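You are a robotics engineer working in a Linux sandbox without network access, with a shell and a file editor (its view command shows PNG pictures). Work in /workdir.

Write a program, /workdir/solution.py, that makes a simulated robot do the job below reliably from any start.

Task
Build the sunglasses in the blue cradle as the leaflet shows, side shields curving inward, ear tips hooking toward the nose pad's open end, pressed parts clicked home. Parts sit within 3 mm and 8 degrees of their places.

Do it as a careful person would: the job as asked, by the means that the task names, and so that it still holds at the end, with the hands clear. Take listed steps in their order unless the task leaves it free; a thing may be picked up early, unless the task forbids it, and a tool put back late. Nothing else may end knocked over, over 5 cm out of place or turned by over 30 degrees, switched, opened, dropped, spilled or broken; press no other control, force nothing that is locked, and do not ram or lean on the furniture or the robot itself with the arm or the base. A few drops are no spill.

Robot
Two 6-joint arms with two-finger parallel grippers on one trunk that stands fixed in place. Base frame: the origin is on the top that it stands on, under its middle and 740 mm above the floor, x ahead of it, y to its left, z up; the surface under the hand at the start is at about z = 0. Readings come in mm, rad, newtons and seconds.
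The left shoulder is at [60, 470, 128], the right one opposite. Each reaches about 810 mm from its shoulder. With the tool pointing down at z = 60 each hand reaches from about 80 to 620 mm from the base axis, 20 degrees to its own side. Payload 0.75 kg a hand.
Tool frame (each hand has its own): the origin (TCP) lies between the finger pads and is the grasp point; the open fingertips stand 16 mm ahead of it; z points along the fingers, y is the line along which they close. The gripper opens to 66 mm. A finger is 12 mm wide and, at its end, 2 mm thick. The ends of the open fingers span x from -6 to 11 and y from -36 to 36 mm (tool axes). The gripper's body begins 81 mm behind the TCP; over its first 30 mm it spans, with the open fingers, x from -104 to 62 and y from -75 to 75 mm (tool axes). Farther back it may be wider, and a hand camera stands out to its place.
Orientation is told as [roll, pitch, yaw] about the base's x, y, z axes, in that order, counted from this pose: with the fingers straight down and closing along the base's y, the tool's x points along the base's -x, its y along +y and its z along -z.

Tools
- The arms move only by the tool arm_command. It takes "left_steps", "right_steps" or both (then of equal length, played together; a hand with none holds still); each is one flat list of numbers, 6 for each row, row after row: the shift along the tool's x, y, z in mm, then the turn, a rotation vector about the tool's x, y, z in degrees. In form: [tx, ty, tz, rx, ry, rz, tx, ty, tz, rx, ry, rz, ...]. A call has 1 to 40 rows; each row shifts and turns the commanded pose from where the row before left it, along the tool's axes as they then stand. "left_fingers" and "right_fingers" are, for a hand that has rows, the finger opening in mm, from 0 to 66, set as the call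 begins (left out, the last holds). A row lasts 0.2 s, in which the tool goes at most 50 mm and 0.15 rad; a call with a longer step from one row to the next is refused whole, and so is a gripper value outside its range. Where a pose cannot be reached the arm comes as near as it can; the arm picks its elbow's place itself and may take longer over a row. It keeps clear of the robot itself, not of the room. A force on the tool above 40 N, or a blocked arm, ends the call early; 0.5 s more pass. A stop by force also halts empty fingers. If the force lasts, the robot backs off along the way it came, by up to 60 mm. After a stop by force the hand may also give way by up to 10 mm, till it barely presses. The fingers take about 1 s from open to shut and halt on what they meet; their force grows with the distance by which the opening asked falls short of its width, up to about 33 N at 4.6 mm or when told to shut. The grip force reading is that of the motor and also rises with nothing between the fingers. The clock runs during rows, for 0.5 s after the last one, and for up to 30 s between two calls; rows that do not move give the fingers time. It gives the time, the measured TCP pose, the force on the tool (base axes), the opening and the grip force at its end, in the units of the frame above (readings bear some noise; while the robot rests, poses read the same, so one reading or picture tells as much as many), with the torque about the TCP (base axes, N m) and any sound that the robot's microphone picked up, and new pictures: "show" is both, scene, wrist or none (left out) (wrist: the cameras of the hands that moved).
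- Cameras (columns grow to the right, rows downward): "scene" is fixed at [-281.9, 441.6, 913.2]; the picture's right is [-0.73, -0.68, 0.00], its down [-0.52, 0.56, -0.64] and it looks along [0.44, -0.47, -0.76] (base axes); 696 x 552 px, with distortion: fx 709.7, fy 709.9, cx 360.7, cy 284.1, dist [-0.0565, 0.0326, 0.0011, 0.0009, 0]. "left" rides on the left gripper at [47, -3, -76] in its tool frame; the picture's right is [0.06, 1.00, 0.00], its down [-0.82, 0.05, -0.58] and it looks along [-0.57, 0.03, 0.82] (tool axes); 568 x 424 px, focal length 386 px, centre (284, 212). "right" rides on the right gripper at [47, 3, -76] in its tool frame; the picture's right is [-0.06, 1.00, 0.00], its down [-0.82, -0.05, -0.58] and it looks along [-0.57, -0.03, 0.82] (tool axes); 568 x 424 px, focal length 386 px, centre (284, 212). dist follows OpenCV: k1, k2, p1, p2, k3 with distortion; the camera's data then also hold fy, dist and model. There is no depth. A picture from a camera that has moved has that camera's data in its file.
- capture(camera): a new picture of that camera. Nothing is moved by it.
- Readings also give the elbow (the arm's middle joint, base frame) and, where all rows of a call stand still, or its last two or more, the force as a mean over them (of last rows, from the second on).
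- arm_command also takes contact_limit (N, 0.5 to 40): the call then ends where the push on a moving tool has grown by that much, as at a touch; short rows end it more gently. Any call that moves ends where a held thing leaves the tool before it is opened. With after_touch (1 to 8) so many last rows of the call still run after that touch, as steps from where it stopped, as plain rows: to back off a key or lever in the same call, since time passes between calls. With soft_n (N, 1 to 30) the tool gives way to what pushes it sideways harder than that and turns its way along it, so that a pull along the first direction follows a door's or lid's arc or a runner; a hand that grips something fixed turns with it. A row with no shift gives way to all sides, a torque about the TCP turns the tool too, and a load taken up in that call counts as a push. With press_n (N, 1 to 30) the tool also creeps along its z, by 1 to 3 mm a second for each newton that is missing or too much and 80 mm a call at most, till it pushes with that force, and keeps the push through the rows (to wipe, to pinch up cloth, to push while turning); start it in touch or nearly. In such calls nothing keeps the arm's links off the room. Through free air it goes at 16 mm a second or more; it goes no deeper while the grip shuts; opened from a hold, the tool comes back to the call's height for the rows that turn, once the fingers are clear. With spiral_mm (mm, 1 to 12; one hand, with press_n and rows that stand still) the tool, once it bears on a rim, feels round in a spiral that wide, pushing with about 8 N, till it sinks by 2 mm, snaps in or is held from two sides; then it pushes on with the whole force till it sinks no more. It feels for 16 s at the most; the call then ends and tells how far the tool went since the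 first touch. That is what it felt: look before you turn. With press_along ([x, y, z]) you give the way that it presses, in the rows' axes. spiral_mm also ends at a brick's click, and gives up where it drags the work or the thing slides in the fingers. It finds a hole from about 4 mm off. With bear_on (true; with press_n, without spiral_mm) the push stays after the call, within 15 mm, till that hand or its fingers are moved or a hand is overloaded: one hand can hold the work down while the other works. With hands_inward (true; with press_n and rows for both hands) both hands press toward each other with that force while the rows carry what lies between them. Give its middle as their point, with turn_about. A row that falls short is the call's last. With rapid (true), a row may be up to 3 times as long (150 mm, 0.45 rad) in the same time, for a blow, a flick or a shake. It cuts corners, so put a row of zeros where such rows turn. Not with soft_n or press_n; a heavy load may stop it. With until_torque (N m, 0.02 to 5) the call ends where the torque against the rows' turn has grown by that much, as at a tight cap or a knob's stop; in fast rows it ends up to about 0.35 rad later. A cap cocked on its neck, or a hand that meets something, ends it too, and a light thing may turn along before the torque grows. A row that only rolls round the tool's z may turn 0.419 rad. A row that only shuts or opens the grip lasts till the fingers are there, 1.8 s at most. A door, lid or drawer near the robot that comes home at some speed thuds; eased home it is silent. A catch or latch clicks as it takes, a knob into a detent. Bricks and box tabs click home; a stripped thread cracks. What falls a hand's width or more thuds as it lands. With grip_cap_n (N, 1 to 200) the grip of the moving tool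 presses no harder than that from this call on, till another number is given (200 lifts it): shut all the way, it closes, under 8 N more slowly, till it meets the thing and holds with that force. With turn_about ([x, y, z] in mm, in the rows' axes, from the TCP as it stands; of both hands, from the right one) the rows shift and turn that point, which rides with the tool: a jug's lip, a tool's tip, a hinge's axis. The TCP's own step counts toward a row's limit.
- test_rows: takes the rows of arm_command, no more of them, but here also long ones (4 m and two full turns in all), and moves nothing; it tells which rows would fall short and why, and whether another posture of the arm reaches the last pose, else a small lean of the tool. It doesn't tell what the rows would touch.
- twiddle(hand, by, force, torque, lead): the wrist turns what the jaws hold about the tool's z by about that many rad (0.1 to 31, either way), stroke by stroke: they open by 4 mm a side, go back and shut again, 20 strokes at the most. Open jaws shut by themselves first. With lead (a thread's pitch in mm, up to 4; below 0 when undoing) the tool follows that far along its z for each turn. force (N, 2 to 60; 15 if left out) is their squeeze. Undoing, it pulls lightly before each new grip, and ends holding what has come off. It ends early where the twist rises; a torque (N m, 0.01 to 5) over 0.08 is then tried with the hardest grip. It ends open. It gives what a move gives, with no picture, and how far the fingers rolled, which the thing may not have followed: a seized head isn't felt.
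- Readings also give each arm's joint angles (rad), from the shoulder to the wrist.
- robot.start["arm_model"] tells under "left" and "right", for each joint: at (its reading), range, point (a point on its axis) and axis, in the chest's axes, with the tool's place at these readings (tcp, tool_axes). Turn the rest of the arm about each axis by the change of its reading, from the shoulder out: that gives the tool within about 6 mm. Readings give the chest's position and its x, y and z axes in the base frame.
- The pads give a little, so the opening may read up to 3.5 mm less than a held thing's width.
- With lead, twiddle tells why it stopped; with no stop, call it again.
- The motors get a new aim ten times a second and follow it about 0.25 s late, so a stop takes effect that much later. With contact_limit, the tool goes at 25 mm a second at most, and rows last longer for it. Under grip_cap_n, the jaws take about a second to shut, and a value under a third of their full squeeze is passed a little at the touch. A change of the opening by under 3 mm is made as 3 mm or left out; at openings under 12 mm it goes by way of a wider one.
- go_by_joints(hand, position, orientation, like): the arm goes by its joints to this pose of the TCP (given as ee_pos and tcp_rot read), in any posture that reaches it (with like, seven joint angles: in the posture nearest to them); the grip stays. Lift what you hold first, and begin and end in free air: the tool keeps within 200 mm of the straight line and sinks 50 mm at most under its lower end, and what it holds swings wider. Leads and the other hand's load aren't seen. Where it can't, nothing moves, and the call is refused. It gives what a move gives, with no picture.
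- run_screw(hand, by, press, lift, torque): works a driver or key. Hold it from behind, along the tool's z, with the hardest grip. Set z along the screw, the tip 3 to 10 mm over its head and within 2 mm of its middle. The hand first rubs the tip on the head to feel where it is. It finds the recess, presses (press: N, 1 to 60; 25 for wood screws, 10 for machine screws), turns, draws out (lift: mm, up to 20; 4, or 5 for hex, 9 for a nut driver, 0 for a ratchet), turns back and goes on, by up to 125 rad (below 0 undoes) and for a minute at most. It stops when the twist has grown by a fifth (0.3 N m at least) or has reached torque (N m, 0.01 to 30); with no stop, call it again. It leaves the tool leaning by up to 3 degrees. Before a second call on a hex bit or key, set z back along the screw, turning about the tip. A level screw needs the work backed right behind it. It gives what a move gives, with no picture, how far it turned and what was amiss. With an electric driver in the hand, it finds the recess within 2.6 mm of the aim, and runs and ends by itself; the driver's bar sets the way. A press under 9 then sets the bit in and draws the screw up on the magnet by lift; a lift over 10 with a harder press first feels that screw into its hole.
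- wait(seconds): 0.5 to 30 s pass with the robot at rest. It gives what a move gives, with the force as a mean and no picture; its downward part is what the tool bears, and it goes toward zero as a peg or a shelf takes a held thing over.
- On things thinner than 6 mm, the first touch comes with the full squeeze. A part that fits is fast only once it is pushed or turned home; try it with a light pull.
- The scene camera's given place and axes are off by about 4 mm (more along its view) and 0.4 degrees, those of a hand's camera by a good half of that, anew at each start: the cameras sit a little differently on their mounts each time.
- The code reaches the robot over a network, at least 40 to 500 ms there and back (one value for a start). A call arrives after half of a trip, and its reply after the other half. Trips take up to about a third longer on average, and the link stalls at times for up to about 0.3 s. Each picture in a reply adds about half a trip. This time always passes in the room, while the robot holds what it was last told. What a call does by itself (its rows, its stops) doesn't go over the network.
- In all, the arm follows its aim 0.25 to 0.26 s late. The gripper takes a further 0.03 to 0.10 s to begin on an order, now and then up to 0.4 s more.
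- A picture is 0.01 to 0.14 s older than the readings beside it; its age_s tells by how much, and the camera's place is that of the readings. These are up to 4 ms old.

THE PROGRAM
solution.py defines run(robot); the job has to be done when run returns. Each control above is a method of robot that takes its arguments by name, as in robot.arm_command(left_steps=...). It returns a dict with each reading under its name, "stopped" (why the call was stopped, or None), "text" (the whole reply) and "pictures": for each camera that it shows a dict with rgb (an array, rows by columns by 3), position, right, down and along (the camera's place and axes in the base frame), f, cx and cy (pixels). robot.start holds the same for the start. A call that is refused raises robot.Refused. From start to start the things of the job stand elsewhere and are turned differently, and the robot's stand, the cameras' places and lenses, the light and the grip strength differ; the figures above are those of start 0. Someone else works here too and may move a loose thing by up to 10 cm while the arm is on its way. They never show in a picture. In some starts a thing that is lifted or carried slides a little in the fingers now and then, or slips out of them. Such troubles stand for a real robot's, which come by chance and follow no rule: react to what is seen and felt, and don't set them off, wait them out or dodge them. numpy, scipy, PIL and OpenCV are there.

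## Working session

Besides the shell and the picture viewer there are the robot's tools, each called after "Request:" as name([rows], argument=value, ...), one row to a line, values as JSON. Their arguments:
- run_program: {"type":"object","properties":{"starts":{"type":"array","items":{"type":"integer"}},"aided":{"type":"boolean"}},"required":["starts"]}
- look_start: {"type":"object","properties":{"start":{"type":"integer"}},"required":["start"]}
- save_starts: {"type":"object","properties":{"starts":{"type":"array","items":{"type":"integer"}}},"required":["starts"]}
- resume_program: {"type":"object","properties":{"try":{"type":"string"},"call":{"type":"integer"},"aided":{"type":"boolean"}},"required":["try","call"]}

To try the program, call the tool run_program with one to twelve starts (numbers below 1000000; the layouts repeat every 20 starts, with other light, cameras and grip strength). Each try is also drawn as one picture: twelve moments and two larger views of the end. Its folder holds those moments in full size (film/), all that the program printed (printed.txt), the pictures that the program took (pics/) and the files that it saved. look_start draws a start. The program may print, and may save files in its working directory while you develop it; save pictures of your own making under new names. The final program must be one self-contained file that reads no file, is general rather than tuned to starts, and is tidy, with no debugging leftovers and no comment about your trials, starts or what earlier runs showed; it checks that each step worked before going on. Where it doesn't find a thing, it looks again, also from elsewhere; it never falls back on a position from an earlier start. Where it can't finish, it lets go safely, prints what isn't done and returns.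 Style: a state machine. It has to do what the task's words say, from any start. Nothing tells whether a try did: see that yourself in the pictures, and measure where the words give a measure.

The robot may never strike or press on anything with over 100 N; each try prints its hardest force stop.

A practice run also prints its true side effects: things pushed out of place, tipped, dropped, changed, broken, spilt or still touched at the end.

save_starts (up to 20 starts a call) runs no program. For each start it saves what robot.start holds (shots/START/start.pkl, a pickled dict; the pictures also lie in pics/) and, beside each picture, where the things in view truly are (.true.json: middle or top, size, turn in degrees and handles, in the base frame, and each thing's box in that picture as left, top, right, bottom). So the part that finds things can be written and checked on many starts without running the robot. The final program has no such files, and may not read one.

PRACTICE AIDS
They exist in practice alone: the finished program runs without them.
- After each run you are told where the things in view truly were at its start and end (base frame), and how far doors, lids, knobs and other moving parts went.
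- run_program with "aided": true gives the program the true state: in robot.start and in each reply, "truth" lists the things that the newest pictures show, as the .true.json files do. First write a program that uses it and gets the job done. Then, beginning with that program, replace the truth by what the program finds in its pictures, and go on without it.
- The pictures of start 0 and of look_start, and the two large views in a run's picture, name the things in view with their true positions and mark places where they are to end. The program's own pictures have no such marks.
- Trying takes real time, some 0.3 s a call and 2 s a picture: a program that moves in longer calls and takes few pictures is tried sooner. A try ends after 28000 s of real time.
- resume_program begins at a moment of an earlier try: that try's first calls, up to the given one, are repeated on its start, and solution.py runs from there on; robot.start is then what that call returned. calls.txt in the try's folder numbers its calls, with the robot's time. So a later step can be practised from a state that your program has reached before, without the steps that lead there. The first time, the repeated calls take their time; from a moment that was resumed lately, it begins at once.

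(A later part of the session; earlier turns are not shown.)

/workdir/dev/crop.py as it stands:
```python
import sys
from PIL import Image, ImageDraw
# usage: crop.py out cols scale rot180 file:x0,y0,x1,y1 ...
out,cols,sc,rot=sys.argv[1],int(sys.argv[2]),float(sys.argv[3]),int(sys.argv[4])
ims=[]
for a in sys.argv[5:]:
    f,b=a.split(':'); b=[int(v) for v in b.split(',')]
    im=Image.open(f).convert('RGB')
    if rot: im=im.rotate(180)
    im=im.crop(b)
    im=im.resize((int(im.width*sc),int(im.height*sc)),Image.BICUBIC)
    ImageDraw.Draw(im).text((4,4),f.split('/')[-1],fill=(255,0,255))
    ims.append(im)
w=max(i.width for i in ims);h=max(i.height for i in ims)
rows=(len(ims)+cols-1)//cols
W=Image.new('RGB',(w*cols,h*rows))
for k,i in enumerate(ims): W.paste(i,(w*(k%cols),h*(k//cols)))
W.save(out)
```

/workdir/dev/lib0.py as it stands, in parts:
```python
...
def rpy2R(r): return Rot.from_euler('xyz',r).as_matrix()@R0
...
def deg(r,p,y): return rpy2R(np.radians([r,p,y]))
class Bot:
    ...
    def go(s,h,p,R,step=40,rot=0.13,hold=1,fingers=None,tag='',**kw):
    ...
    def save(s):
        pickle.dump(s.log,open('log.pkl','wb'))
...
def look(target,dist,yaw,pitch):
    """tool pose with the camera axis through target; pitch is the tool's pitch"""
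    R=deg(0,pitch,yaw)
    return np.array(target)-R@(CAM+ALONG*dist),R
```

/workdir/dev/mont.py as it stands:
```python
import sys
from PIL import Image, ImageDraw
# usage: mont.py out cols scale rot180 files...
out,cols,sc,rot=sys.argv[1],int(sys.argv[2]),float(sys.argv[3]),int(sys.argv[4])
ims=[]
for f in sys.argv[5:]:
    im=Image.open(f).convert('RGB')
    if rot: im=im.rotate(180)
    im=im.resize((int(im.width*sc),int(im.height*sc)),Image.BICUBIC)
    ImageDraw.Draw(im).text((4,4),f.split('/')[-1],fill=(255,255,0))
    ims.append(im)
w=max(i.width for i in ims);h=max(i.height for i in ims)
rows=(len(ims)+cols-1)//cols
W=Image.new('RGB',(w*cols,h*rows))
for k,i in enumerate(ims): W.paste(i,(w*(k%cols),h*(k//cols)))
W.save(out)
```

View /tmp/a.png

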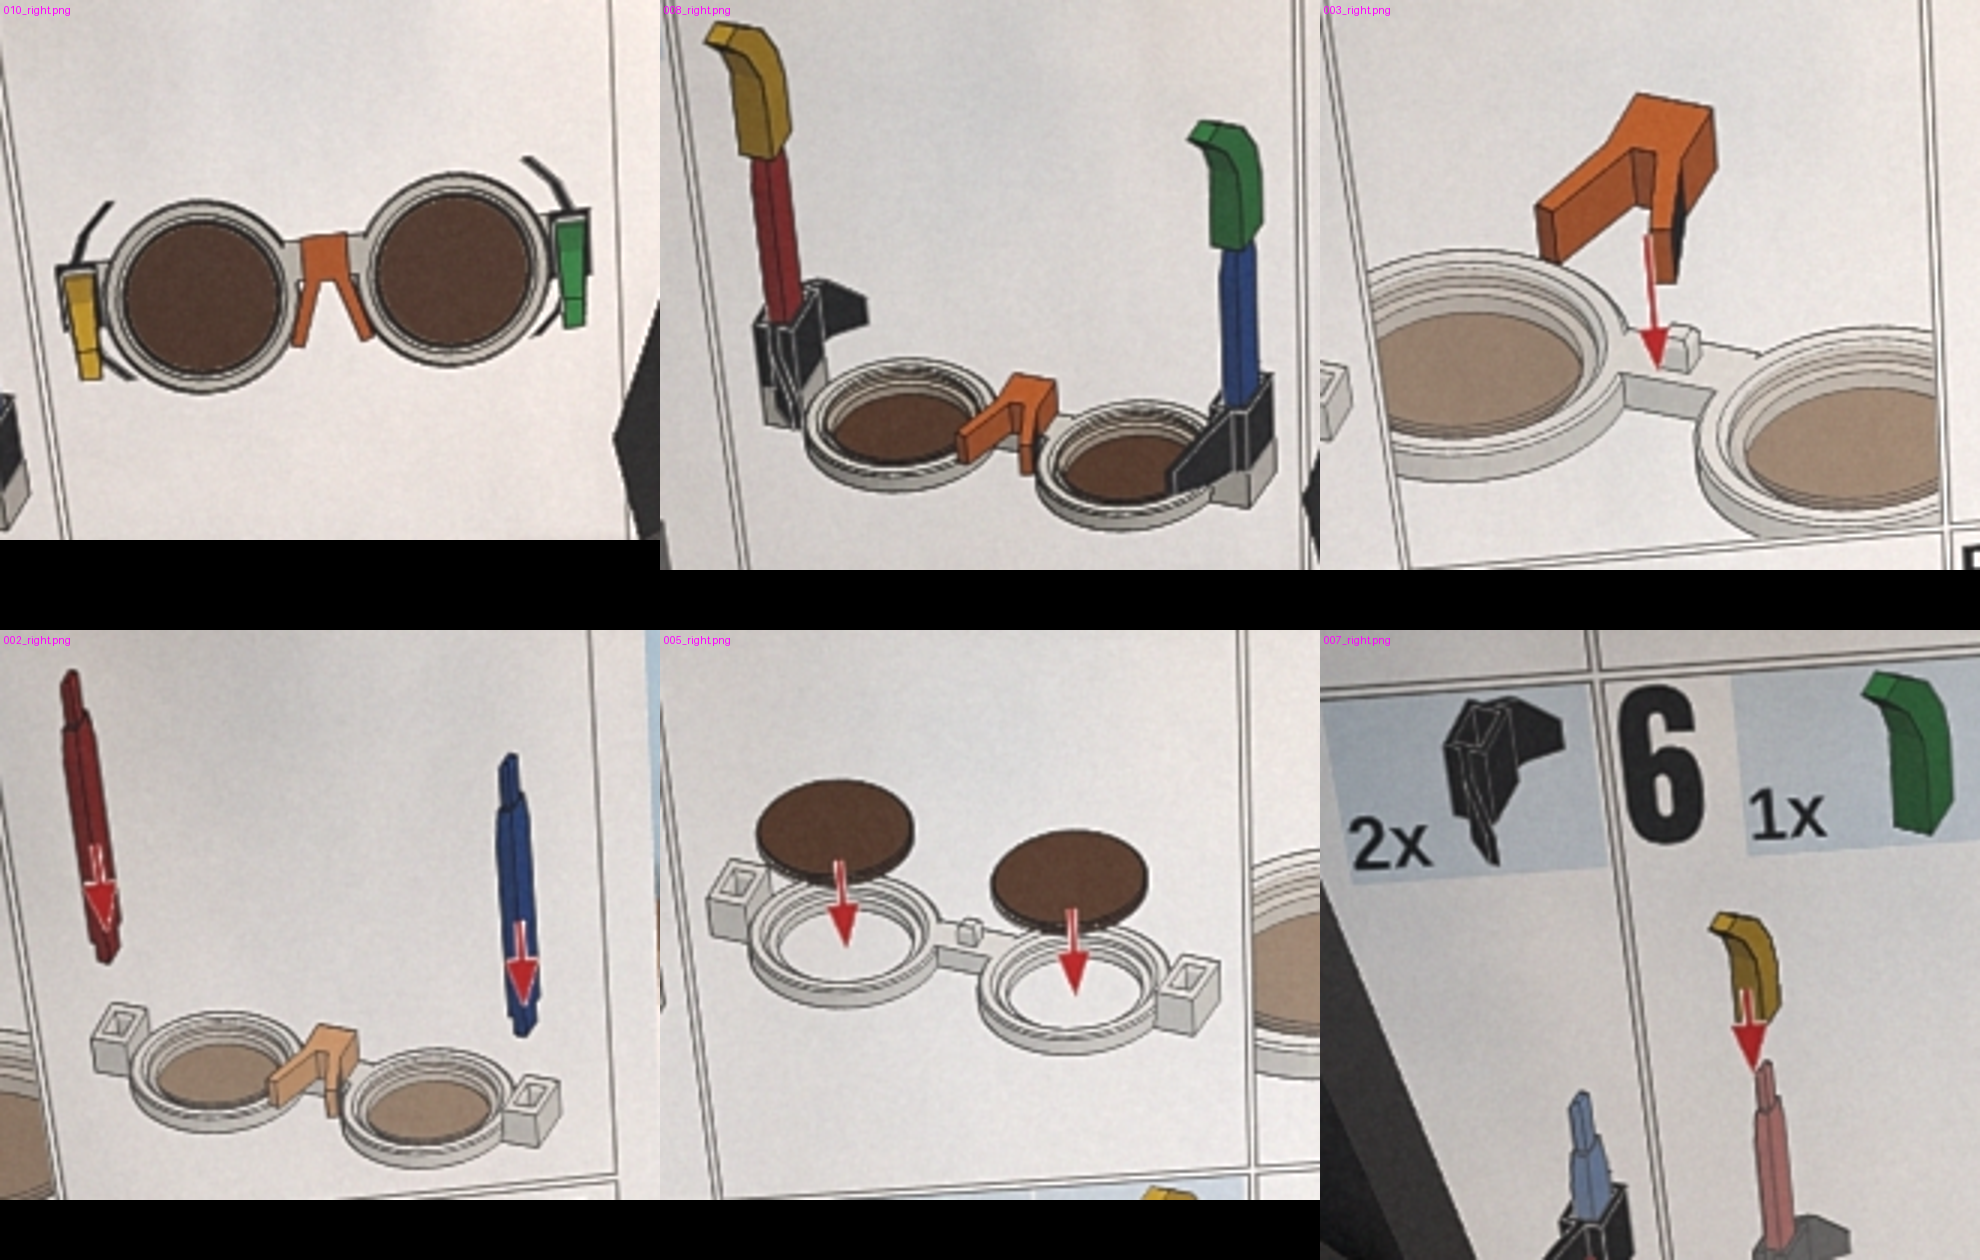

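```bash
cd /workdir; cat > /tmp/fk.py <<'EOF'
import pickle,numpy as np,sys
sys.path.insert(0,'dev')
from lib0 import *
np.set_printoptions(precision=3,suppress=True,linewidth=150)
def fk(m,q):
    T=np.eye(4)
    for a,pt,ax,qq in zip(m['at'],m['point'],m['axis'],q):
        ax=np.array(ax)
        if np.linalg.norm(ax)<.5: continue
        R=Rot.from_rotvec(ax/np.linalg.norm(ax)*(qq-a)).as_matrix()
        M=np.eye(4);M[:3,:3]=R;M[:3,3]=np.array(pt)-R@pt
        T=T@M
    H=np.eye(4);H[:3,:3]=np.array(m['tool_axes']).T;H[:3,3]=m['tcp']
    return T@H,T
st=pickle.load(open('shots/0/start.pkl','rb'))
L=pickle.load(open('runs/003_start0/log.pkl','rb'))
m=st['arm_model']['right']
for tag,h,c,r in L:
    H,_=fk(m,r['right_joint angles'])
    pc=r['pictures']['right']
    R=rpy2R(r['right_tcp_rot'])
    print(H[:3,3]+[0,0,128]-r['right_ee_pos'],np.degrees(Rot.from_matrix(H[:3,:3]@R.T).as_rotvec()), R.T@(pc['position']-r['right_ee_pos']),R.T@pc['along'],R.T@pc['right'])
for s in (0,1,2,7):
  st=pickle.load(open(f'shots/{s}/start.pkl','rb'))
  for h in('left','right'):
    m=st['arm_model'][h]
    print(h,fk(m,[0]*7)[0][:3].ravel())
    # zero configuration axes
    T=np.eye(4)
    if s==0:
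      for a,pt,ax in zip(m['at'],m['point'],m['axis']):
        ax=np.array(ax)
        if np.linalg.norm(ax)<.5: continue
        print('    ',T[:3,:3]@pt+T[:3,3],T[:3,:3]@ax)
        R=Rot.from_rotvec(ax/np.linalg.norm(ax)*(-a)).as_matrix()
        M=np.eye(4);M[:3,:3]=R;M[:3,3]=np.array(pt)-R@pt
        T=T@M
    pc=st['pictures'][h]; R=rpy2R(st[h+'_tcp_rot'])
    print('  cam',R.T@(pc['position']-st[h+'_ee_pos']),R.T@pc['along'],R.T@pc['right'])
EOF
python3 /tmp/fk.py
```

```text
[ 0.074 -0.007 -0.113] [-0.042  0.03  -0.045] [ 47.687   3.444 -76.593] [-0.575 -0.033  0.818] [-0.058  0.998 -0.001]
[-0.069  0.477 -0.354] [ 0.008 -0.018 -0.002] [ 47.387   3.037 -76.198] [-0.575 -0.033  0.817] [-0.058  0.998 -0.001]
[0.143 0.209 0.329] [ 0.052 -0.063  0.032] [ 47.06    3.242 -76.507] [-0.575 -0.032  0.818] [-0.057  0.998 -0.001]
[-0.094 -0.107  0.236] [ 0.017 -0.02  -0.03 ] [ 47.347   3.136 -76.695] [-0.575 -0.033  0.817] [-0.058  0.998 -0.001]
[0.32  0.054 0.02 ] [ 0.062 -0.006  0.025] [ 47.035   3.229 -76.581] [-0.574 -0.032  0.818] [-0.058  0.998 -0.001]
[-0.191 -0.18  -0.953] [-0.09   0.135 -0.012] [ 47.339   3.178 -76.546] [-0.574 -0.032  0.818] [-0.058  0.998 -0.001]
[-0.117 -0.365 -0.682] [-0.125 -0.032  0.016] [ 47.44    2.919 -76.47 ] [-0.575 -0.034  0.818] [-0.058  0.998 -0.   ]
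[-0.61   0.273 -0.378] [-0.015  0.034  0.021] [ 47.695   3.262 -76.819] [-0.575 -0.033  0.817] [-0.058  0.998 -0.   ]
[-0.162 -0.254 -0.264] [ 0.004  0.032 -0.079] [ 47.441   3.028 -76.501] [-0.575 -0.033  0.818] [-0.059  0.998 -0.001]
[-0.037 -0.061  0.116] [-0.005 -0.092  0.057] [ 47.861   3.058 -75.741] [-0.575 -0.034  0.817] [-0.057  0.998  0.001]
[0.359 0.051 0.401] [ 0.076 -0.033 -0.047] [ 47.913   3.227 -76.061] [-0.574 -0.034  0.818] [-0.058  0.998  0.   ]
[ 0.488 -0.547 -0.107] [-0.032 -0.046 -0.072] [ 47.724   2.895 -76.457] [-0.574 -0.033  0.818] [-0.058  0.998 -0.   ]
left [  1.      0.001  -0.001 119.561  -0.001   1.      0.    470.044   0.001  -0.      1.    799.688]
     [ 60. 470. -48.] [ 0.  0. -1.]
     [ 60. 470.  -0.] [0. 1. 0.]
     [119.603 470.043 299.995] [ 0.  1. -0.]
     [119.575 470.037 499.948] [-0. -0. -1.]
     [119.618 470.04  599.967] [0. 1. 0.]
     [119.619 470.024 704.679] [-0. -0. -1.]
  cam [ 47.775  -2.194 -76.448] [-0.575  0.035  0.818] [0.062 0.998 0.   ]
right [   1.      -0.001   -0.001  119.443    0.001    1.       0.    -470.031    0.001   -0.       1.     799.705]
     [  60. -470.  -48.] [0. 0. 1.]
     [  60. -470.   -0.] [-0.  1.  0.]
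     [ 119.516 -469.941  300.051] [-0.  1. -0.]
     [ 119.551 -470.014  500.083] [ 0. -0.  1.]
     [ 119.575 -469.982  599.997] [-0.  1. -0.]
     [ 119.527 -469.993  704.701] [0. 0. 1.]
  cam [ 47.567   3.201 -76.395] [-0.575 -0.032  0.818] [-0.058  0.998 -0.001]
left [  1.      0.001  -0.001 119.424  -0.001   1.     -0.    469.959   0.001   0.      1.    799.72 ]
  cam [ 47.424  -3.601 -76.218] [-0.576  0.035  0.817] [0.061 0.998 0.001]
right [   1.      -0.001   -0.001  119.419    0.001    1.      -0.    -470.032    0.001    0.       1.     799.713]
  cam [ 46.98    2.115 -76.524] [-0.576 -0.033  0.817] [-0.059  0.998 -0.001]
left [  1.      0.001  -0.001 119.398  -0.001   1.      0.    470.018   0.001   0.      1.    799.751]
  cam [ 46.617  -2.148 -76.151] [-0.573  0.034  0.819] [0.059 0.998 0.001]
right [   1.      -0.001   -0.001  119.267    0.001    1.      -0.    -470.035    0.001    0.       1.     799.872]
  cam [ 47.466   3.146 -76.043] [-0.574 -0.034  0.818] [-0.061  0.998 -0.001]
left [  1.      0.001  -0.001 119.498  -0.001   1.     -0.    469.958   0.001   0.      1.    799.854]
  cam [ 47.691  -2.317 -76.586] [-0.574  0.033  0.818] [0.059 0.998 0.001]
right [   1.      -0.001   -0.001  119.546    0.001    1.      -0.    -469.949    0.001    0.       1.     799.658]
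  cam [ 47.481   3.06  -76.437] [-0.574 -0.035  0.818] [-0.059  0.998  0.001]
```

```bash
cd /workdir; cat >> dev/lib0.py <<'EOF'
def Ry(a): c,s=np.cos(a),np.sin(a); return np.array([[c,0,s],[0,1,0],[-s,0,c]])
def Rz(a): c,s=np.cos(a),np.sin(a); return np.array([[c,-s,0],[s,c,0],[0,0,1]])
def Rx(a): c,s=np.cos(a),np.sin(a); return np.array([[1,0,0],[0,c,-s],[0,s,c]])
SH={'left':np.array([60,470,128.]),'right':np.array([60,-470,128.])}; SG={'left':-1,'right':1}
UA=np.array([59.55,0,300.]); FA=300.; HL=199.7
def FK(h,q):
    s=SG[h]; A=Rz(s*q[0])@Ry(q[1]); B=A@Ry(q[2]); R=B@Rz(s*q[3])@Ry(q[4])@Rz(s*q[5])
    return SH[h]+A@UA+B[:,2]*FA+R[:,2]*HL,R
def IK(h,p,R):
    s=SG[h]; w=np.array(p)-R[:,2]*HL-SH[h]
    a=np.arctan2(w[1],w[0]); r=np.hypot(w[0],w[1]); d=np.linalg.norm(w); L=np.linalg.norm(UA); off=np.arctan2(UA[0],UA[2])
    c=(d*d-L*L-FA*FA)/(2*L*FA)
    if abs(c)>1: return None
    e=np.arccos(c); q2=np.arctan2(r,w[2])-np.arctan2(FA*np.sin(e),L+FA*np.cos(e))-off; q3=e+off
    M=(Rz(a)@Ry(q2+q3)).T@R
    q5=np.arccos(np.clip(M[2,2],-1,1)); q4=np.arctan2(M[1,2],M[0,2]); q6=np.arctan2(M[2,1],-M[2,0])
    return np.array([s*a,q2,q3,s*q4,q5,s*q6])
def ok(h,p,R):
    q=IK(h,p,R)
    return q is not None and q[2]>0.3 and q[1]<1.2 and abs(q[3])<2.9 and q[4]<2.15 and abs(q[5])<2.95
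def joints(r,h): return np.delete(np.array(r[h+'_joint angles']),2)
EOF
cat > /tmp/t.py <<'EOF'
import sys; sys.path.insert(0,'dev')
from lib0 import *
np.set_printoptions(precision=3,suppress=True,linewidth=150)
L=pickle.load(open('runs/003_start0/log.pkl','rb'))
for tag,h,c,r in L:
    for h in ('right','left'):
        print(IK(h,r[h+'_ee_pos'],rpy2R(r[h+'_tcp_rot']))-joints(r,h),end=' ')
    print(IK('right',*c))
EOF
python3 /tmp/t.py
```

```text
[ 0.    -0.01   0.019 -0.001 -0.011 -0.   ] [ 0.    -0.     0.002 -0.    -0.003 -0.   ] None
[-0.001 -0.001 -0.     0.     0.    -0.   ] [ 0.     0.     0.001 -0.    -0.002 -0.   ] [ 0.59   0.156  1.388 -0.103  1.356  0.408]
[-0.    -0.     0.001 -0.    -0.     0.001] [ 0.    -0.     0.001 -0.    -0.002 -0.   ] [ 0.795  0.336  1.129 -0.148  1.46   0.603]
[-0.     0.001 -0.    -0.    -0.001  0.   ] [ 0.001  0.001 -0.001 -0.001  0.001  0.   ] [ 0.955  0.669  0.573 -0.181  1.705  0.721]
[ 0.001 -0.005  0.01  -0.001 -0.004  0.002] [ 0.001  0.001 -0.001 -0.     0.001  0.   ] None
[ 0.    -0.002  0.    -0.002 -0.001  0.002] [ 0.001  0.001 -0.    -0.     0.001  0.   ] [ 1.146  0.839  0.599 -0.213  1.551  0.942]
[-0.    -0.001 -0.001  0.002  0.     0.   ] [ 0.001  0.001 -0.    -0.    -0.001  0.   ] [ 1.026  0.457  1.27  -0.204  1.242  0.883]
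[-0.001 -0.    -0.001 -0.    -0.    -0.   ] [ 0.001  0.001 -0.001 -0.    -0.001  0.   ] [ 0.862  0.226  1.624 -0.182  1.091  0.739]
[ 0.    -0.    -0.001 -0.    -0.    -0.   ] [ 0.001  0.001 -0.001 -0.    -0.001  0.   ] [ 0.643  0.059  1.851 -0.135  0.999  0.511]
[-0.001  0.     0.001  0.001 -0.     0.001] [ 0.     0.001 -0.    -0.    -0.001 -0.   ] [1.172 0.424 1.163 0.405 1.721 1.199]
[ 0.001  0.     0.001 -0.001 -0.     0.001] [ 0.     0.001 -0.    -0.    -0.001 -0.   ] [1.142 0.494 1.348 0.396 1.497 1.073]
[ 0.001  0.    -0.001  0.     0.     0.001] [ 0.     0.001 -0.    -0.    -0.001 -0.   ] [1.355 0.4   1.549 0.    1.194 1.355]
```

```bash
cd /workdir; cat dev/lib0.py > solution.py; cat >> solution.py <<'EOF'
def run(robot):
    b=Bot(robot)
    def view(h,t,dist,yaw,pitch,tag):
        p,R=look(t,dist,yaw,pitch)
        if not ok(h,p,R): print('skip',tag,yaw,pitch); return
        pc,Rc=b.cmd[h]
        up=pc.copy(); up[2]=max(up[2],140)
        p2=p.copy(); p2[2]=max(p[2],140)
        if not(ok(h,up,Rc) and ok(h,p2,R)): print('skip2',tag,yaw,pitch); return
        b.go(h,up,Rc,hold=0); b.go(h,p2,R,hold=0)
        b.go(h,p,R,show='wrist',tag=f'{tag} {yaw} {pitch}')
    h='right'
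    b.go(h,[250,-60,180],deg(0,0,0))
    for yaw,pitch,d in [(0,30,200),(0,30,140),(0,0,150),(0,-25,150),(60,0,150),(90,-20,150),(90,30,150)]:
        view(h,[195,-30,24],d,yaw,pitch,'frame')
    for yaw,pitch,d in [(0,30,135),(0,-20,135),(90,0,135),(40,0,135)]:
        view(h,[202,-85,24],d,yaw,pitch,'socket')
    for yaw,pitch,d in [(0,0,150),(0,-30,160),(90,-30,160),(45,-30,160)]:
        view(h,[230,-163,80],d,yaw,pitch,'red')
    for yaw,pitch,d in [(0,-25,140),(90,-25,140),(0,30,150),(60,0,140)]:
        view(h,[222,-235,40],d,yaw,pitch,'green')
    for yaw,pitch,d in [(0,30,140),(90,-25,140)]:
        view(h,[120,-160,23],d,yaw,pitch,'lens')
    for yaw,pitch,d in [(0,30,140),(90,-10,140)]:
        view(h,[110,-30,15],d,yaw,pitch,'block')
    for yaw,pitch,d in [(50,30,130),(50,-25,140),(140,-25,140),(95,0,130)]:
        view(h,[132,35,20],d,yaw,pitch,'shield')
    pc,Rc=b.cmd[h]; b.go(h,pc+[0,0,70],Rc); b.go(h,[250,-300,200],deg(0,0,0))
    h='left'
    b.go(h,[250,250,200],deg(0,0,0))
    for yaw,pitch,d in [(0,30,125),(0,-20,130),(-90,-25,130),(-150,-10,130),(-45,0,130)]:
        view(h,[265,193,14],d,yaw,pitch,'nose')
    for yaw,pitch,d in [(-90,-25,140),(0,30,150),(0,-25,140)]:
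        view(h,[222,175,40],d,yaw,pitch,'yellow')
    for yaw,pitch,d in [(-43,-20,140),(-133,-20,140),(-90,30,140)]:
        view(h,[261,64,20],d,yaw,pitch,'shield')
    for yaw,pitch,d in [(0,30,330),(-90,20,300)]:
        view(h,[175,100,20],d,yaw,pitch,'board')
    b.save()
EOF
```

```text
(no output)
```

Request:
run_program(starts=[0])

```text
start 0: the program ran to its end; ended at 217 s after 121 calls; force stops 0; side effects: none; picture: runs/004_start0/film.png
truly, at the start (base frame, mm): black side shield middle [132.0, 35.0, 20.0], turned 50.0 degrees; black side shield middle [261.0, 64.0, 20.0], turned 47.0 degrees; brown lens middle [120.0, 100.0, 23.0], turned -90.0 degrees; red temple arm middle [230.0, -163.0, 59.0], turned -90.0 degrees; yellow ear tip middle [222.0, 175.0, 39.0], turned -90.0 degrees; brown lens middle [120.0, -160.0, 23.0], turned -90.0 degrees; blue temple arm middle [230.0, 107.0, 59.0], turned -90.0 degrees; green ear tip middle [222.0, -235.0, 39.0], turned -90.0 degrees; orange nose pad middle [265.0, 193.0, 14.0], turned -91.0 degrees; white frame front middle [195.0, -30.0, 24.0], turned -90.0 degrees; sunglasses board middle [175.0, -30.0, 17.0], turned -90.0 degrees; sunglasses leaflet middle [514.0, -69.0, 133.0], turned -79.0 degrees
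truly, at the end (base frame, mm): black side shield middle [131.0, 37.0, 20.0], turned 50.0 degrees; black side shield middle [260.0, 65.0, 20.0], turned 47.0 degrees; brown lens middle [119.0, 101.0, 23.0], turned -90.0 degrees; red temple arm middle [230.0, -163.0, 59.0], turned -90.0 degrees; yellow ear tip middle [221.0, 176.0, 39.0], turned -86.0 degrees; brown lens middle [120.0, -159.0, 23.0], turned -90.0 degrees; blue temple arm middle [229.0, 107.0, 59.0], turned -90.0 degrees; green ear tip middle [222.0, -233.0, 39.0], turned -90.0 degrees; orange nose pad middle [263.0, 195.0, 14.0], turned -91.0 degrees; white frame front middle [194.0, -29.0, 24.0], turned -90.0 degrees; sunglasses board middle [174.0, -29.0, 17.0], turned -90.0 degrees; sunglasses leaflet middle [514.0, -69.0, 133.0], turned -79.0 degrees
ap 65.9 stop None t 182.8
yellow 0 30 left cmd [212.2 175.  100. ] err [ 3.4 -1.8  1.9] rot err [ 0.35 -1.12 -0.08] F [1.0, -1.9, 4.5] gap 65.9 stop None t 184.1
 left cmd [212.2 175.  140. ] err [ 0.3  3.1 -9.6] rot err [ 1.54  0.09 -0.32] F [-0.3, 0.3, -8.0] gap 65.9 stop None t 185.4
 left cmd [175.9 175.  140. ] err [ 0.6  0.9 -3.9] rot err [ 0.99 -0.1   0.35] F [1.4, -11.4, 1.4] gap 65.9 stop None t 187.8
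yellow 0 -25 left cmd [175.9 175.   61.3] err [ 2.3 -1.2  5. ] rot err [ 0.1  -0.5   0.16] F [0.3, -1.7, 5.2] gap 65.9 stop None t 189.1
 left cmd [175.9 175.  140. ] err [ 0.8  1.4 -6.5] rot err [ 1.55 -0.5   0.22] F [0.7, -1.4, -7.5] gap 65.9 stop None t 190.4
 left cmd [228.8  94.1 140. ] err [ 0.2  5.1 -2.3] rot err [ 1.22 -0.59  0.38] F [-3.4, 9.4, -2.1] gap 65.9 stop None t 192.4
shield -43 -20 left cmd [228.8  94.1  45.2] err [1.5 2.4 2.1] rot err [ 0.4  -0.84  0.12] F [-0.3, -2.3, 4.9] gap 65.9 stop None t 194.0
 left cmd [228.8  94.1 140. ] err [ -0.6   2.8 -10.8] rot err [ 2.01 -0.38  0.41] F [-0.2, -2.1, -6.7] gap 65.9 stop None t 195.5
 left cmd [291.1  96.2 140. ] err [ 0.2  1.8 -2.7] rot err [ 0.76 -0.19  0.05] F [-9.3, 10.0, -2.9] gap 65.9 stop None t 198.9
shield -133 -20 left cmd [291.1  96.2  45.2] err [3.6 0.2 3.1] rot err [ 0.35 -0.47 -0.17] F [1.2, -1.8, 4.9] gap 65.9 stop None t 200.4
 left cmd [291.1  96.2 140. ] err [  1.6   1.7 -11.1] rot err [ 1.56  0.84 -0.01] F [0.6, -0.6, -6.5] gap 65.9 stop None t 201.9
 left cmd [261.  73. 140.] err [ 0.3  1.6 -2. ] rot err [ 0.6  -0.1  -0.47] F [-7.5, 19.4, -3.9] gap 65.9 stop None t 204.4
shield -90 30 left cmd [261.  73.  70.] err [ 2.3 -0.2  2.6] rot err [ 0.25 -0.59 -0.47] F [0.8, -3.9, 3.8] gap 65.9 stop None t 205.8
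 left cmd [261.  73. 140.] err [  1.5   0.7 -16.6] rot err [ 2.09  0.24 -0.15] F [0.8, -2.3, -7.0] gap 65.9 stop None t 207.1
 left cmd [150.1 100.  259.1] err [ 2.8 -0.9 -8.5] rot err [ 1.5  -0.6  -0.34] F [7.7, -14.2, 5.4] gap 65.9 stop None t 210.4
board 0 30 left cmd [150.1 100.  259.1] err [ 2.5 -0.9 -8.8] rot err [ 1.5  -0.6  -0.34] F [8.1, -14.4, 5.9] gap 65.9 stop None t 211.6
 left cmd [150.1 100.  259.1] err [ 2.5 -0.8 -8.8] rot err [ 1.5  -0.6  -0.34] F [7.7, -13.7, 4.7] gap 65.9 stop None t 212.7
 left cmd [175.  158.4 222.2] err [ 0.9 -2.5 -5.1] rot err [ 1.31 -0.15  0.56] F [4.8, -14.9, 4.2] gap 65.9 stop None t 216.1
board -90 20 left cmd [175.  158.4 222.2] err [ 1.2 -2.2 -5.4] rot err [ 1.32 -0.26  0.52] F [4.5, -15.2, 4.4] gap 65.9 stop None t 217.2
```

```bash
cd /workdir/runs/004_start0; grep -v "^ \(left\|right\) cmd" printed.txt | cut -c1-150; ls pics/*.png | tr '\n' ' '; python3 /workdir/dev/mont.py /tmp/a.png 3 1.15 1 $(ls pics/*right.png | sed -n 2,13p)
```

```text
frame 0 30 right cmd [181.  -30.  133.7] err [-0.7 -1.1  5.3] rot err [ 0.45 -0.89 -0.03] F [1.2, 1.2, 4.6] gap 65.9 stop None t 5.5
frame 0 30 right cmd [186. -30.  74.] err [-0.4  1.3  5.7] rot err [ 0.7  -0.83  0.12] F [1.5, 0.9, 5.0] gap 65.9 stop None t 8.9
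frame 0 0 right cmd [156.5 -30.   71. ] err [0.5 2.5 7.6] rot err [ 0.8  -0.52 -0.17] F [-0.4, 0.9, 4.6] gap 65.9 stop None t 13.4
frame 0 -25 right cmd [140.2 -30.   50.3] err [-0.   0.9  6.3] rot err [ 0.72 -0.5   0.06] F [-0.1, 1.7, 4.3] gap 65.9 stop None t 17.8
frame 60 0 right cmd [175.8 -63.3  71. ] err [0.3 0.  5.5] rot err [ 0.74 -0.56  0.22] F [-0.8, 0.8, 6.0] gap 65.9 stop None t 23.3
frame 90 -20 right cmd [195.  -82.3  55. ] err [-1.   1.2  5.7] rot err [ 0.57 -0.64  0.29] F [0.1, 0.5, 4.8] gap 65.9 stop None t 27.9
frame 90 30 right cmd [195.  -39.8  84. ] err [2.1 0.6 6.8] rot err [ 0.6  -0.7  -0.11] F [0.9, 2.1, 3.9] gap 65.9 stop None t 32.9
socket 0 30 right cmd [193.4 -85.   69. ] err [1.  0.4 6.3] rot err [ 0.7  -0.78  0.23] F [0.0, 0.9, 4.8] gap 65.9 stop None t 38.9
socket 0 -20 right cmd [162.  -85.   46.4] err [-0.3  3.7  3.1] rot err [ 0.59 -0.23  0.04] F [-0.3, 0.9, 5.9] gap 65.9 stop None t 43.9
socket 90 0 right cmd [ 202.  -115.    58.7] err [0.4 1.5 6. ] rot err [ 0.92 -0.52  0.01] F [0.9, 1.0, 4.1] gap 65.9 stop None t 50.3
socket 40 0 right cmd [ 179.1 -104.3   58.7] err [1.  2.  5.6] rot err [ 0.73 -0.43 -0.23] F [0.6, 1.8, 5.3] gap 65.9 stop None t 55.6
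red 0 0 right cmd [ 191.5 -163.   127. ] err [-0.5  0.1  2.9] rot err [ 0.52 -0.4   0.12] F [2.5, 3.6, 4.4] gap 65.9 stop None t 60.4
red 0 -30 right cmd [ 164.1 -163.   105.7] err [-1.4  0.9  6.6] rot err [ 0.84 -0.2  -0.2 ] F [-0.5, -0.2, 4.5] gap 65.9 stop None t 64.4
red 90 -30 right cmd [ 230.  -228.9  105.7] err [1.1 1.4 4.9] rot err [ 0.94 -0.54  0.15] F [-0.9, -0.6, 4.6] gap 65.9 stop None t 70.0
red 45 -30 right cmd [ 183.4 -209.6  105.7] err [1.8 1.6 5.2] rot err [ 0.76 -0.41  0.12] F [-1.5, 1.6, 5.2] gap 65.9 stop None t 74.4
green 0 -25 right cmd [ 175.9 -235.    61.3] err [0.2 3.9 5.4] rot err [ 0.98 -0.5   0.18] F [-1.0, 0.2, 6.2] gap 65.9 stop None t 79.1
green 90 -25 right cmd [ 222.  -281.1   61.3] err [1.3 0.8 5.2] rot err [ 1.01 -0.36  0.13] F [1.1, -0.8, 5.3] gap 65.9 stop None t 85.1
green 0 30 right cmd [ 212.2 -235.   100. ] err [1.3 1.8 3.2] rot err [ 1.05 -0.43  0.32] F [-0.3, 0.4, 5.6] gap 65.9 stop None t 91.3
green 60 0 right cmd [ 205.6 -263.4   78.8] err [1.8 0.9 4.6] rot err [ 1.09 -0.3  -0.01] F [0.1, 0.6, 4.9] gap 65.9 stop None t 96.6
lens 0 30 right cmd [ 111. -160.   73.] err [-0.1 -0.9  4. ] rot err [ 0.8  -0.72 -0.17] F [1.2, -0.6, 5.8] gap 65.9 stop None t 101.8
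lens 90 -25 right cmd [ 120.  -206.1   44.3] err [1.4 3.3 6.9] rot err [ 0.78 -0.51  0.17] F [0.2, 0.1, 5.4] gap 65.9 stop None t 108.2
block 0 30 right cmd [101. -30.  65.] err [-0.3 -1.2  6.6] rot err [ 0.55 -0.66  0.38] F [0.7, 1.2, 5.4] gap 65.9 stop None t 114.6
block 90 -10 right cmd [110.  -69.   47.5] err [-0.8  4.   5. ] rot err [ 0.77 -0.67  0.17] F [-0.7, 0.9, 5.0] gap 65.9 stop None t 120.8
skip2 shield 50 30
shield 50 -25 right cmd [102.4  -0.3  41.3] err [-0.8  3.  20.8] rot err [ 0.67 -0.42  0.07] F [-1.0, 0.6, 4.8] gap 65.9 stop None t 125.6
shield 140 -25 right cmd [167.3   5.4  41.3] err [-1.3  0.6 22.2] rot err [ 0.77 -0.37  0.33] F [-0.1, 2.2, 4.7] gap 65.9 stop None t 132.1
shield 95 0 right cmd [134.4   8.   50.6] err [-0.4 -2.  22.6] rot err [ 0.71 -0.22  0.11] F [0.1, 1.4, 5.3] gap 65.9 stop None t 137.3
nose 0 30 left cmd [257.2 193.   49.1] err [ 4.5 -1.1  1.1] rot err [ 0.35 -1.01 -0.31] F [1.1, -1.0, 4.7] gap 65.9 stop None t 148.8
nose 0 -20 left cmd [229.1 193.   33.5] err [ 2.3 -0.4  4. ] rot err [ 0.32 -0.57 -0.05] F [1.5, -3.9, 6.3] gap 65.9 stop None t 154.0
nose -90 -25 left cmd [265.  230.5  30.3] err [ 0.2 -2.   4.9] rot err [ 0.02 -0.62 -0.24] F [2.6, -0.4, 5.4] gap 65.9 stop None t 160.4
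nose -150 -10 left cmd [292.7 209.   39.4] err [ 3.1 -1.8  2.3] rot err [ 0.2  -0.91  0.05] F [2.0, -2.2, 5.7] gap 65.9 stop None t 166.1
nose -45 0 left cmd [245.8 212.2  44.6] err [ 2.4 -0.8  4.1] rot err [-0.08 -0.49  0.02] F [0.0, -2.6, 4.8] gap 65.9 stop None t 172.9
yellow -90 -25 left cmd [222.  221.1  61.3] err [0.2 0.9 4.5] rot err [ 0.07 -0.83 -0.03] F [1.6, -0.2, 5.7] gap 65.9 stop None t 177.8
yellow 0 30 left cmd [212.2 175.  100. ] err [ 3.4 -1.8  1.9] rot err [ 0.35 -1.12 -0.08] F [1.0, -1.9, 4.5] gap 65.9 stop None t 184.1
yellow 0 -25 left cmd [175.9 175.   61.3] err [ 2.3 -1.2  5. ] rot err [ 0.1  -0.5   0.16] F [0.3, -1.7, 5.2] gap 65.9 stop None t 189.1
shield -43 -20 left cmd [228.8  94.1  45.2] err [1.5 2.4 2.1] rot err [ 0.4  -0.84  0.12] F [-0.3, -2.3, 4.9] gap 65.9 stop None t 194.0
shield -133 -20 left cmd [291.1  96.2  45.2] err [3.6 0.2 3.1] rot err [ 0.35 -0.47 -0.17] F [1.2, -1.8, 4.9] gap 65.9 stop None t 200.4
shield -90 30 left cmd [261.  73.  70.] err [ 2.3 -0.2  2.6] rot err [ 0.25 -0.59 -0.47] F [0.8, -3.9, 3.8] gap 65.9 stop None t 205.8
board 0 30 left cmd [150.1 100.  259.1] err [ 2.5 -0.9 -8.8] rot err [ 1.5  -0.6  -0.34] F [8.1, -14.4, 5.9] gap 65.9 stop None t 211.6
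board -90 20 left cmd [175.  158.4 222.2] err [ 1.2 -2.2 -5.4] rot err [ 1.32 -0.26  0.52] F [4.5, -15.2, 4.4] gap 65.9 stop None t 217.2
pics/000_left.png pics/000_right.png pics/000_scene.png pics/004_right.png pics/008_right.png pics/012_right.png pics/015_right.png pics/019_right.png pics/023_right.png pics/027_right.png pics/031_right.png pics/034_right.png pics/038_right.png pics/042_right.png pics/046_right.png pics/050_right.png pics/054_right.png pics/057_right.png pics/061_right.png pics/065_right.png pics/069_right.png pics/073_right.png pics/077_right.png pics/081_right.png pics/085_right.png pics/089_right.png pics/093_right.png pics/097_right.png pics/100_right.png pics/108_left.png pics/111_left.png pics/115_left.png pics/119_left.png pics/122_left.png pics/126_left.png pics/129_left.png pics/133_left.png pics/136_left.png pics/140_left.png pics/144_left.png pics/147_left.png pics/151_left.png 
```

View /tmp/a.png

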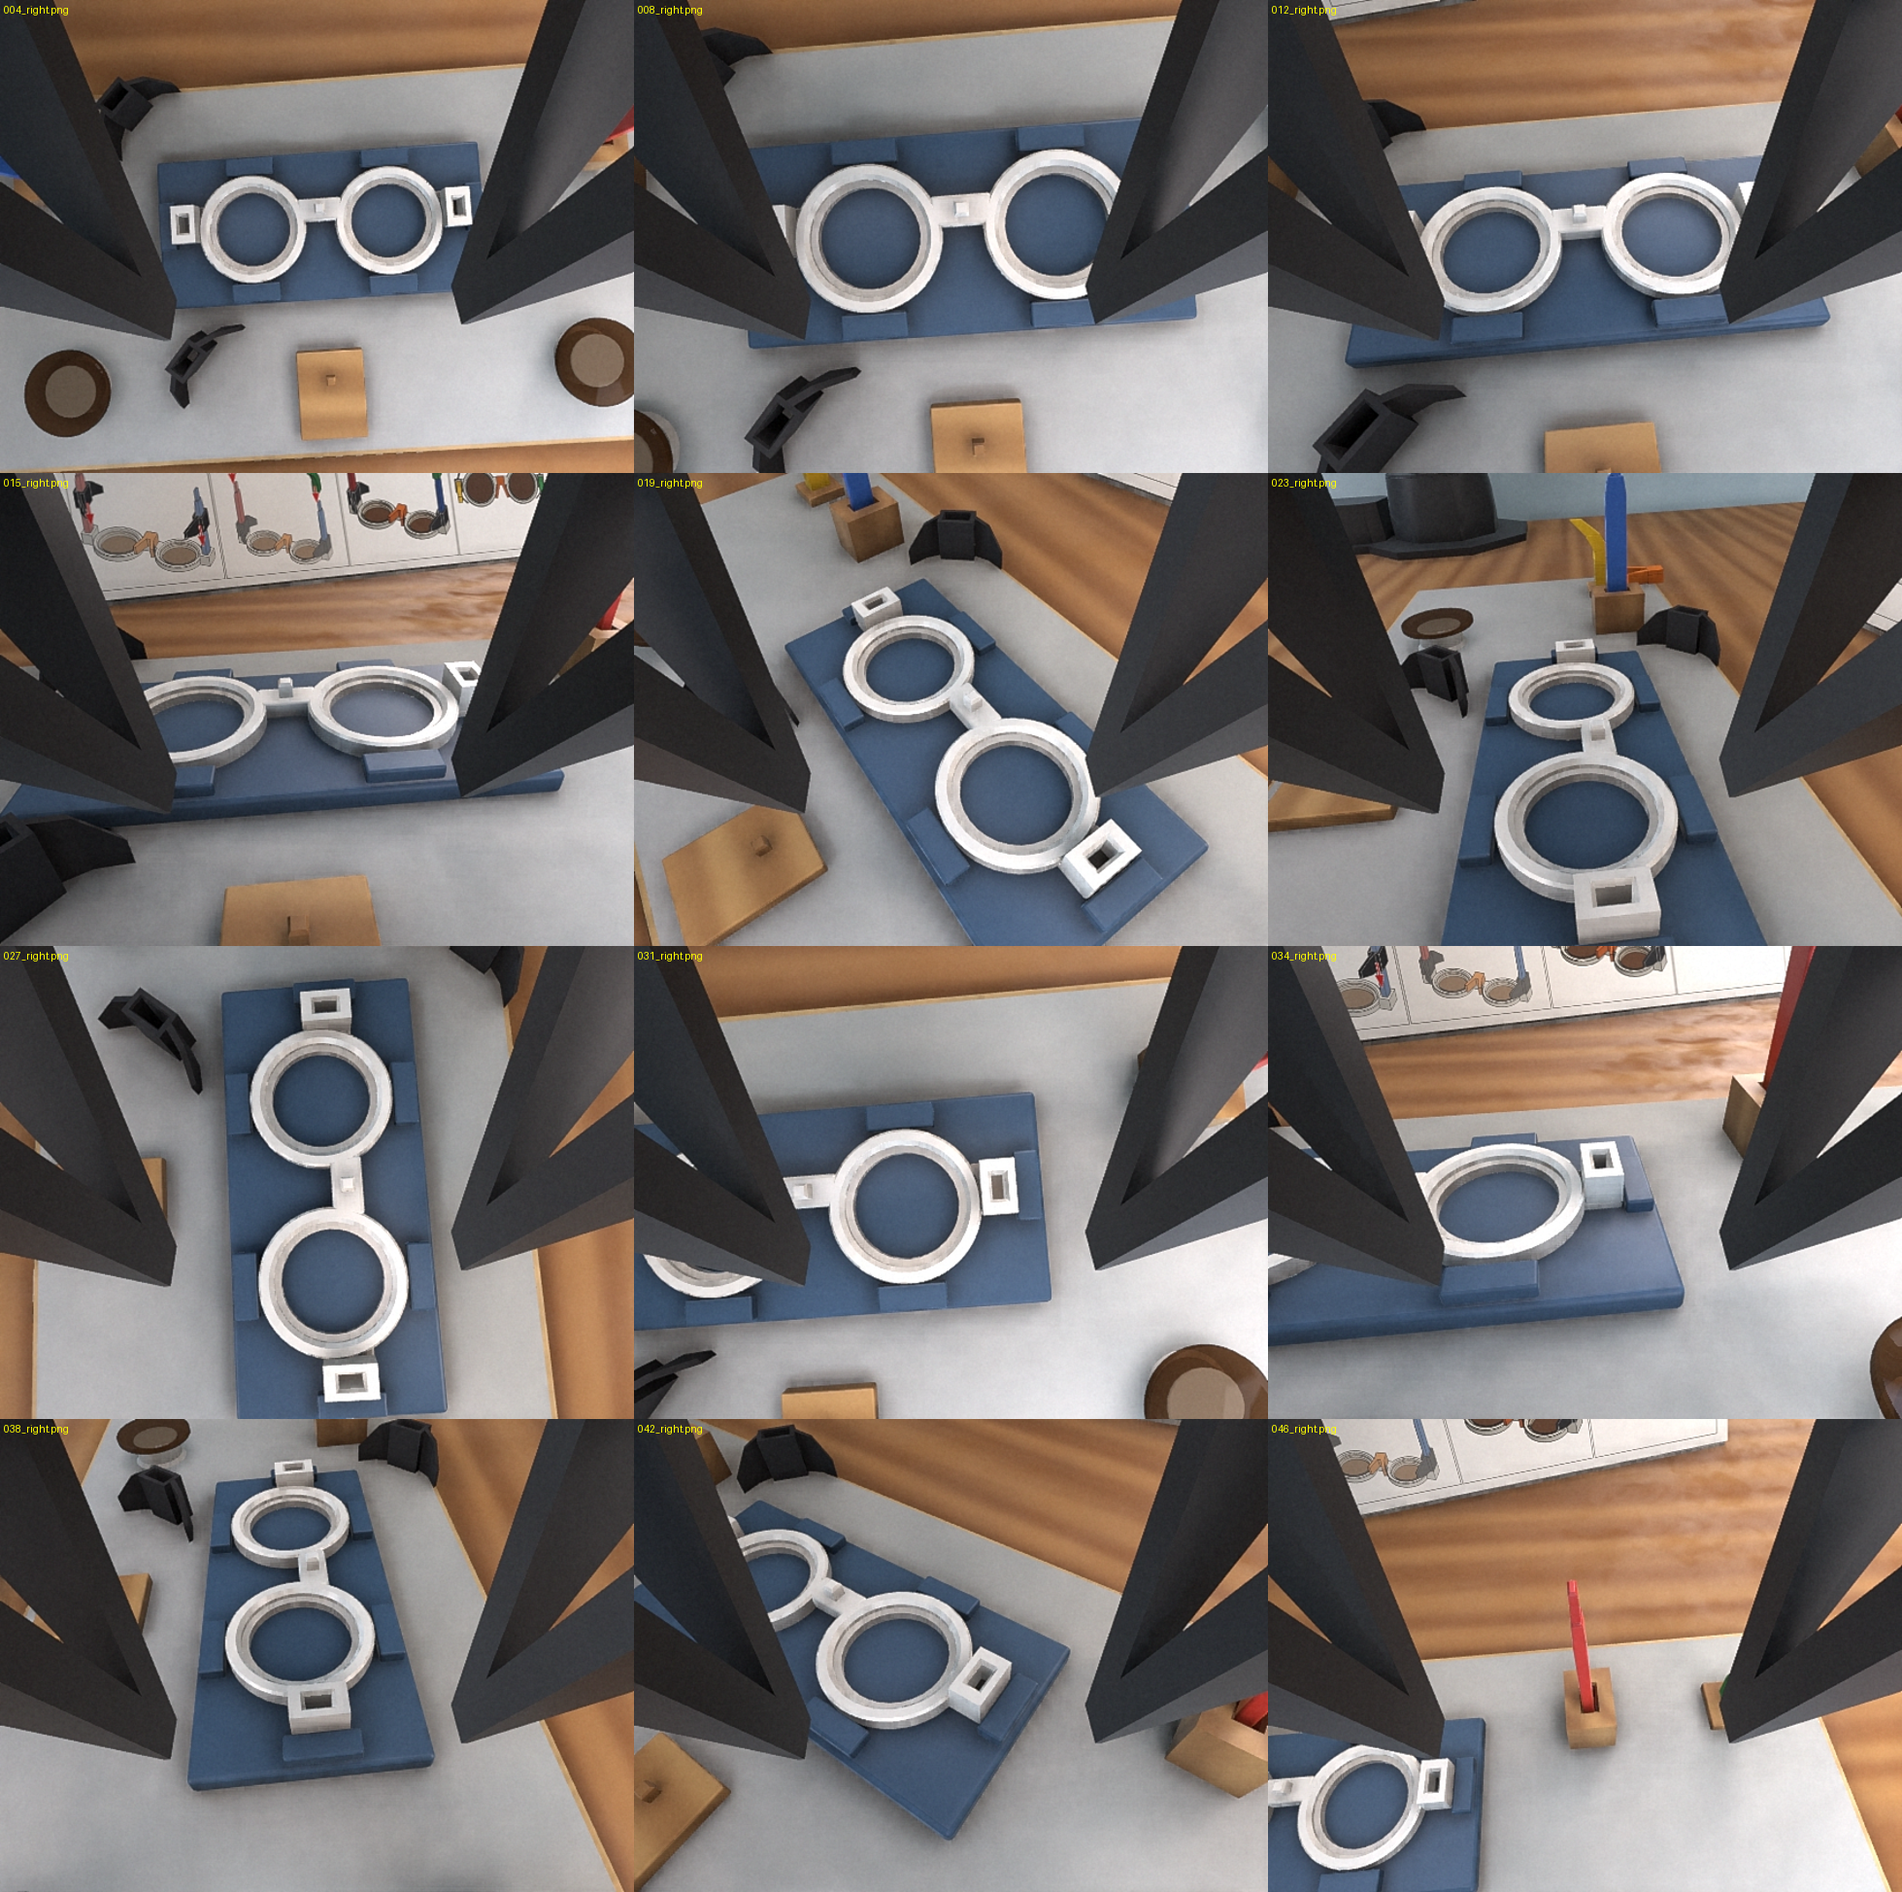

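```bash
cd /workdir/runs/004_start0; python3 /workdir/dev/crop.py /tmp/a.png 4 1.75 1 $(for f in $(ls pics/*right.png | sed -n 14,27p); do echo $f:144,60,424,340; done);  python3 /workdir/dev/crop.py /tmp/b.png 4 1.75 1 $(for f in $(ls pics/*left.png | sed -n 2,12p); do echo $f:144,60,424,340; done); python3 -c "
import pickle
for t,h,c,r in pickle.load(open('log.pkl','rb')):
    for l in r['text'].split('\n'):
        if 'reach' in l or 'short' in l or 'sound' in l: print(t,r['time_s'],l)
"
```

```text
shield 50 -25 125.6 right hand out of reach, approached as far as the arm can: row 3 (row 3: the arm would meet the robot's body; short by 16.0 mm and 0.0 rad)
```

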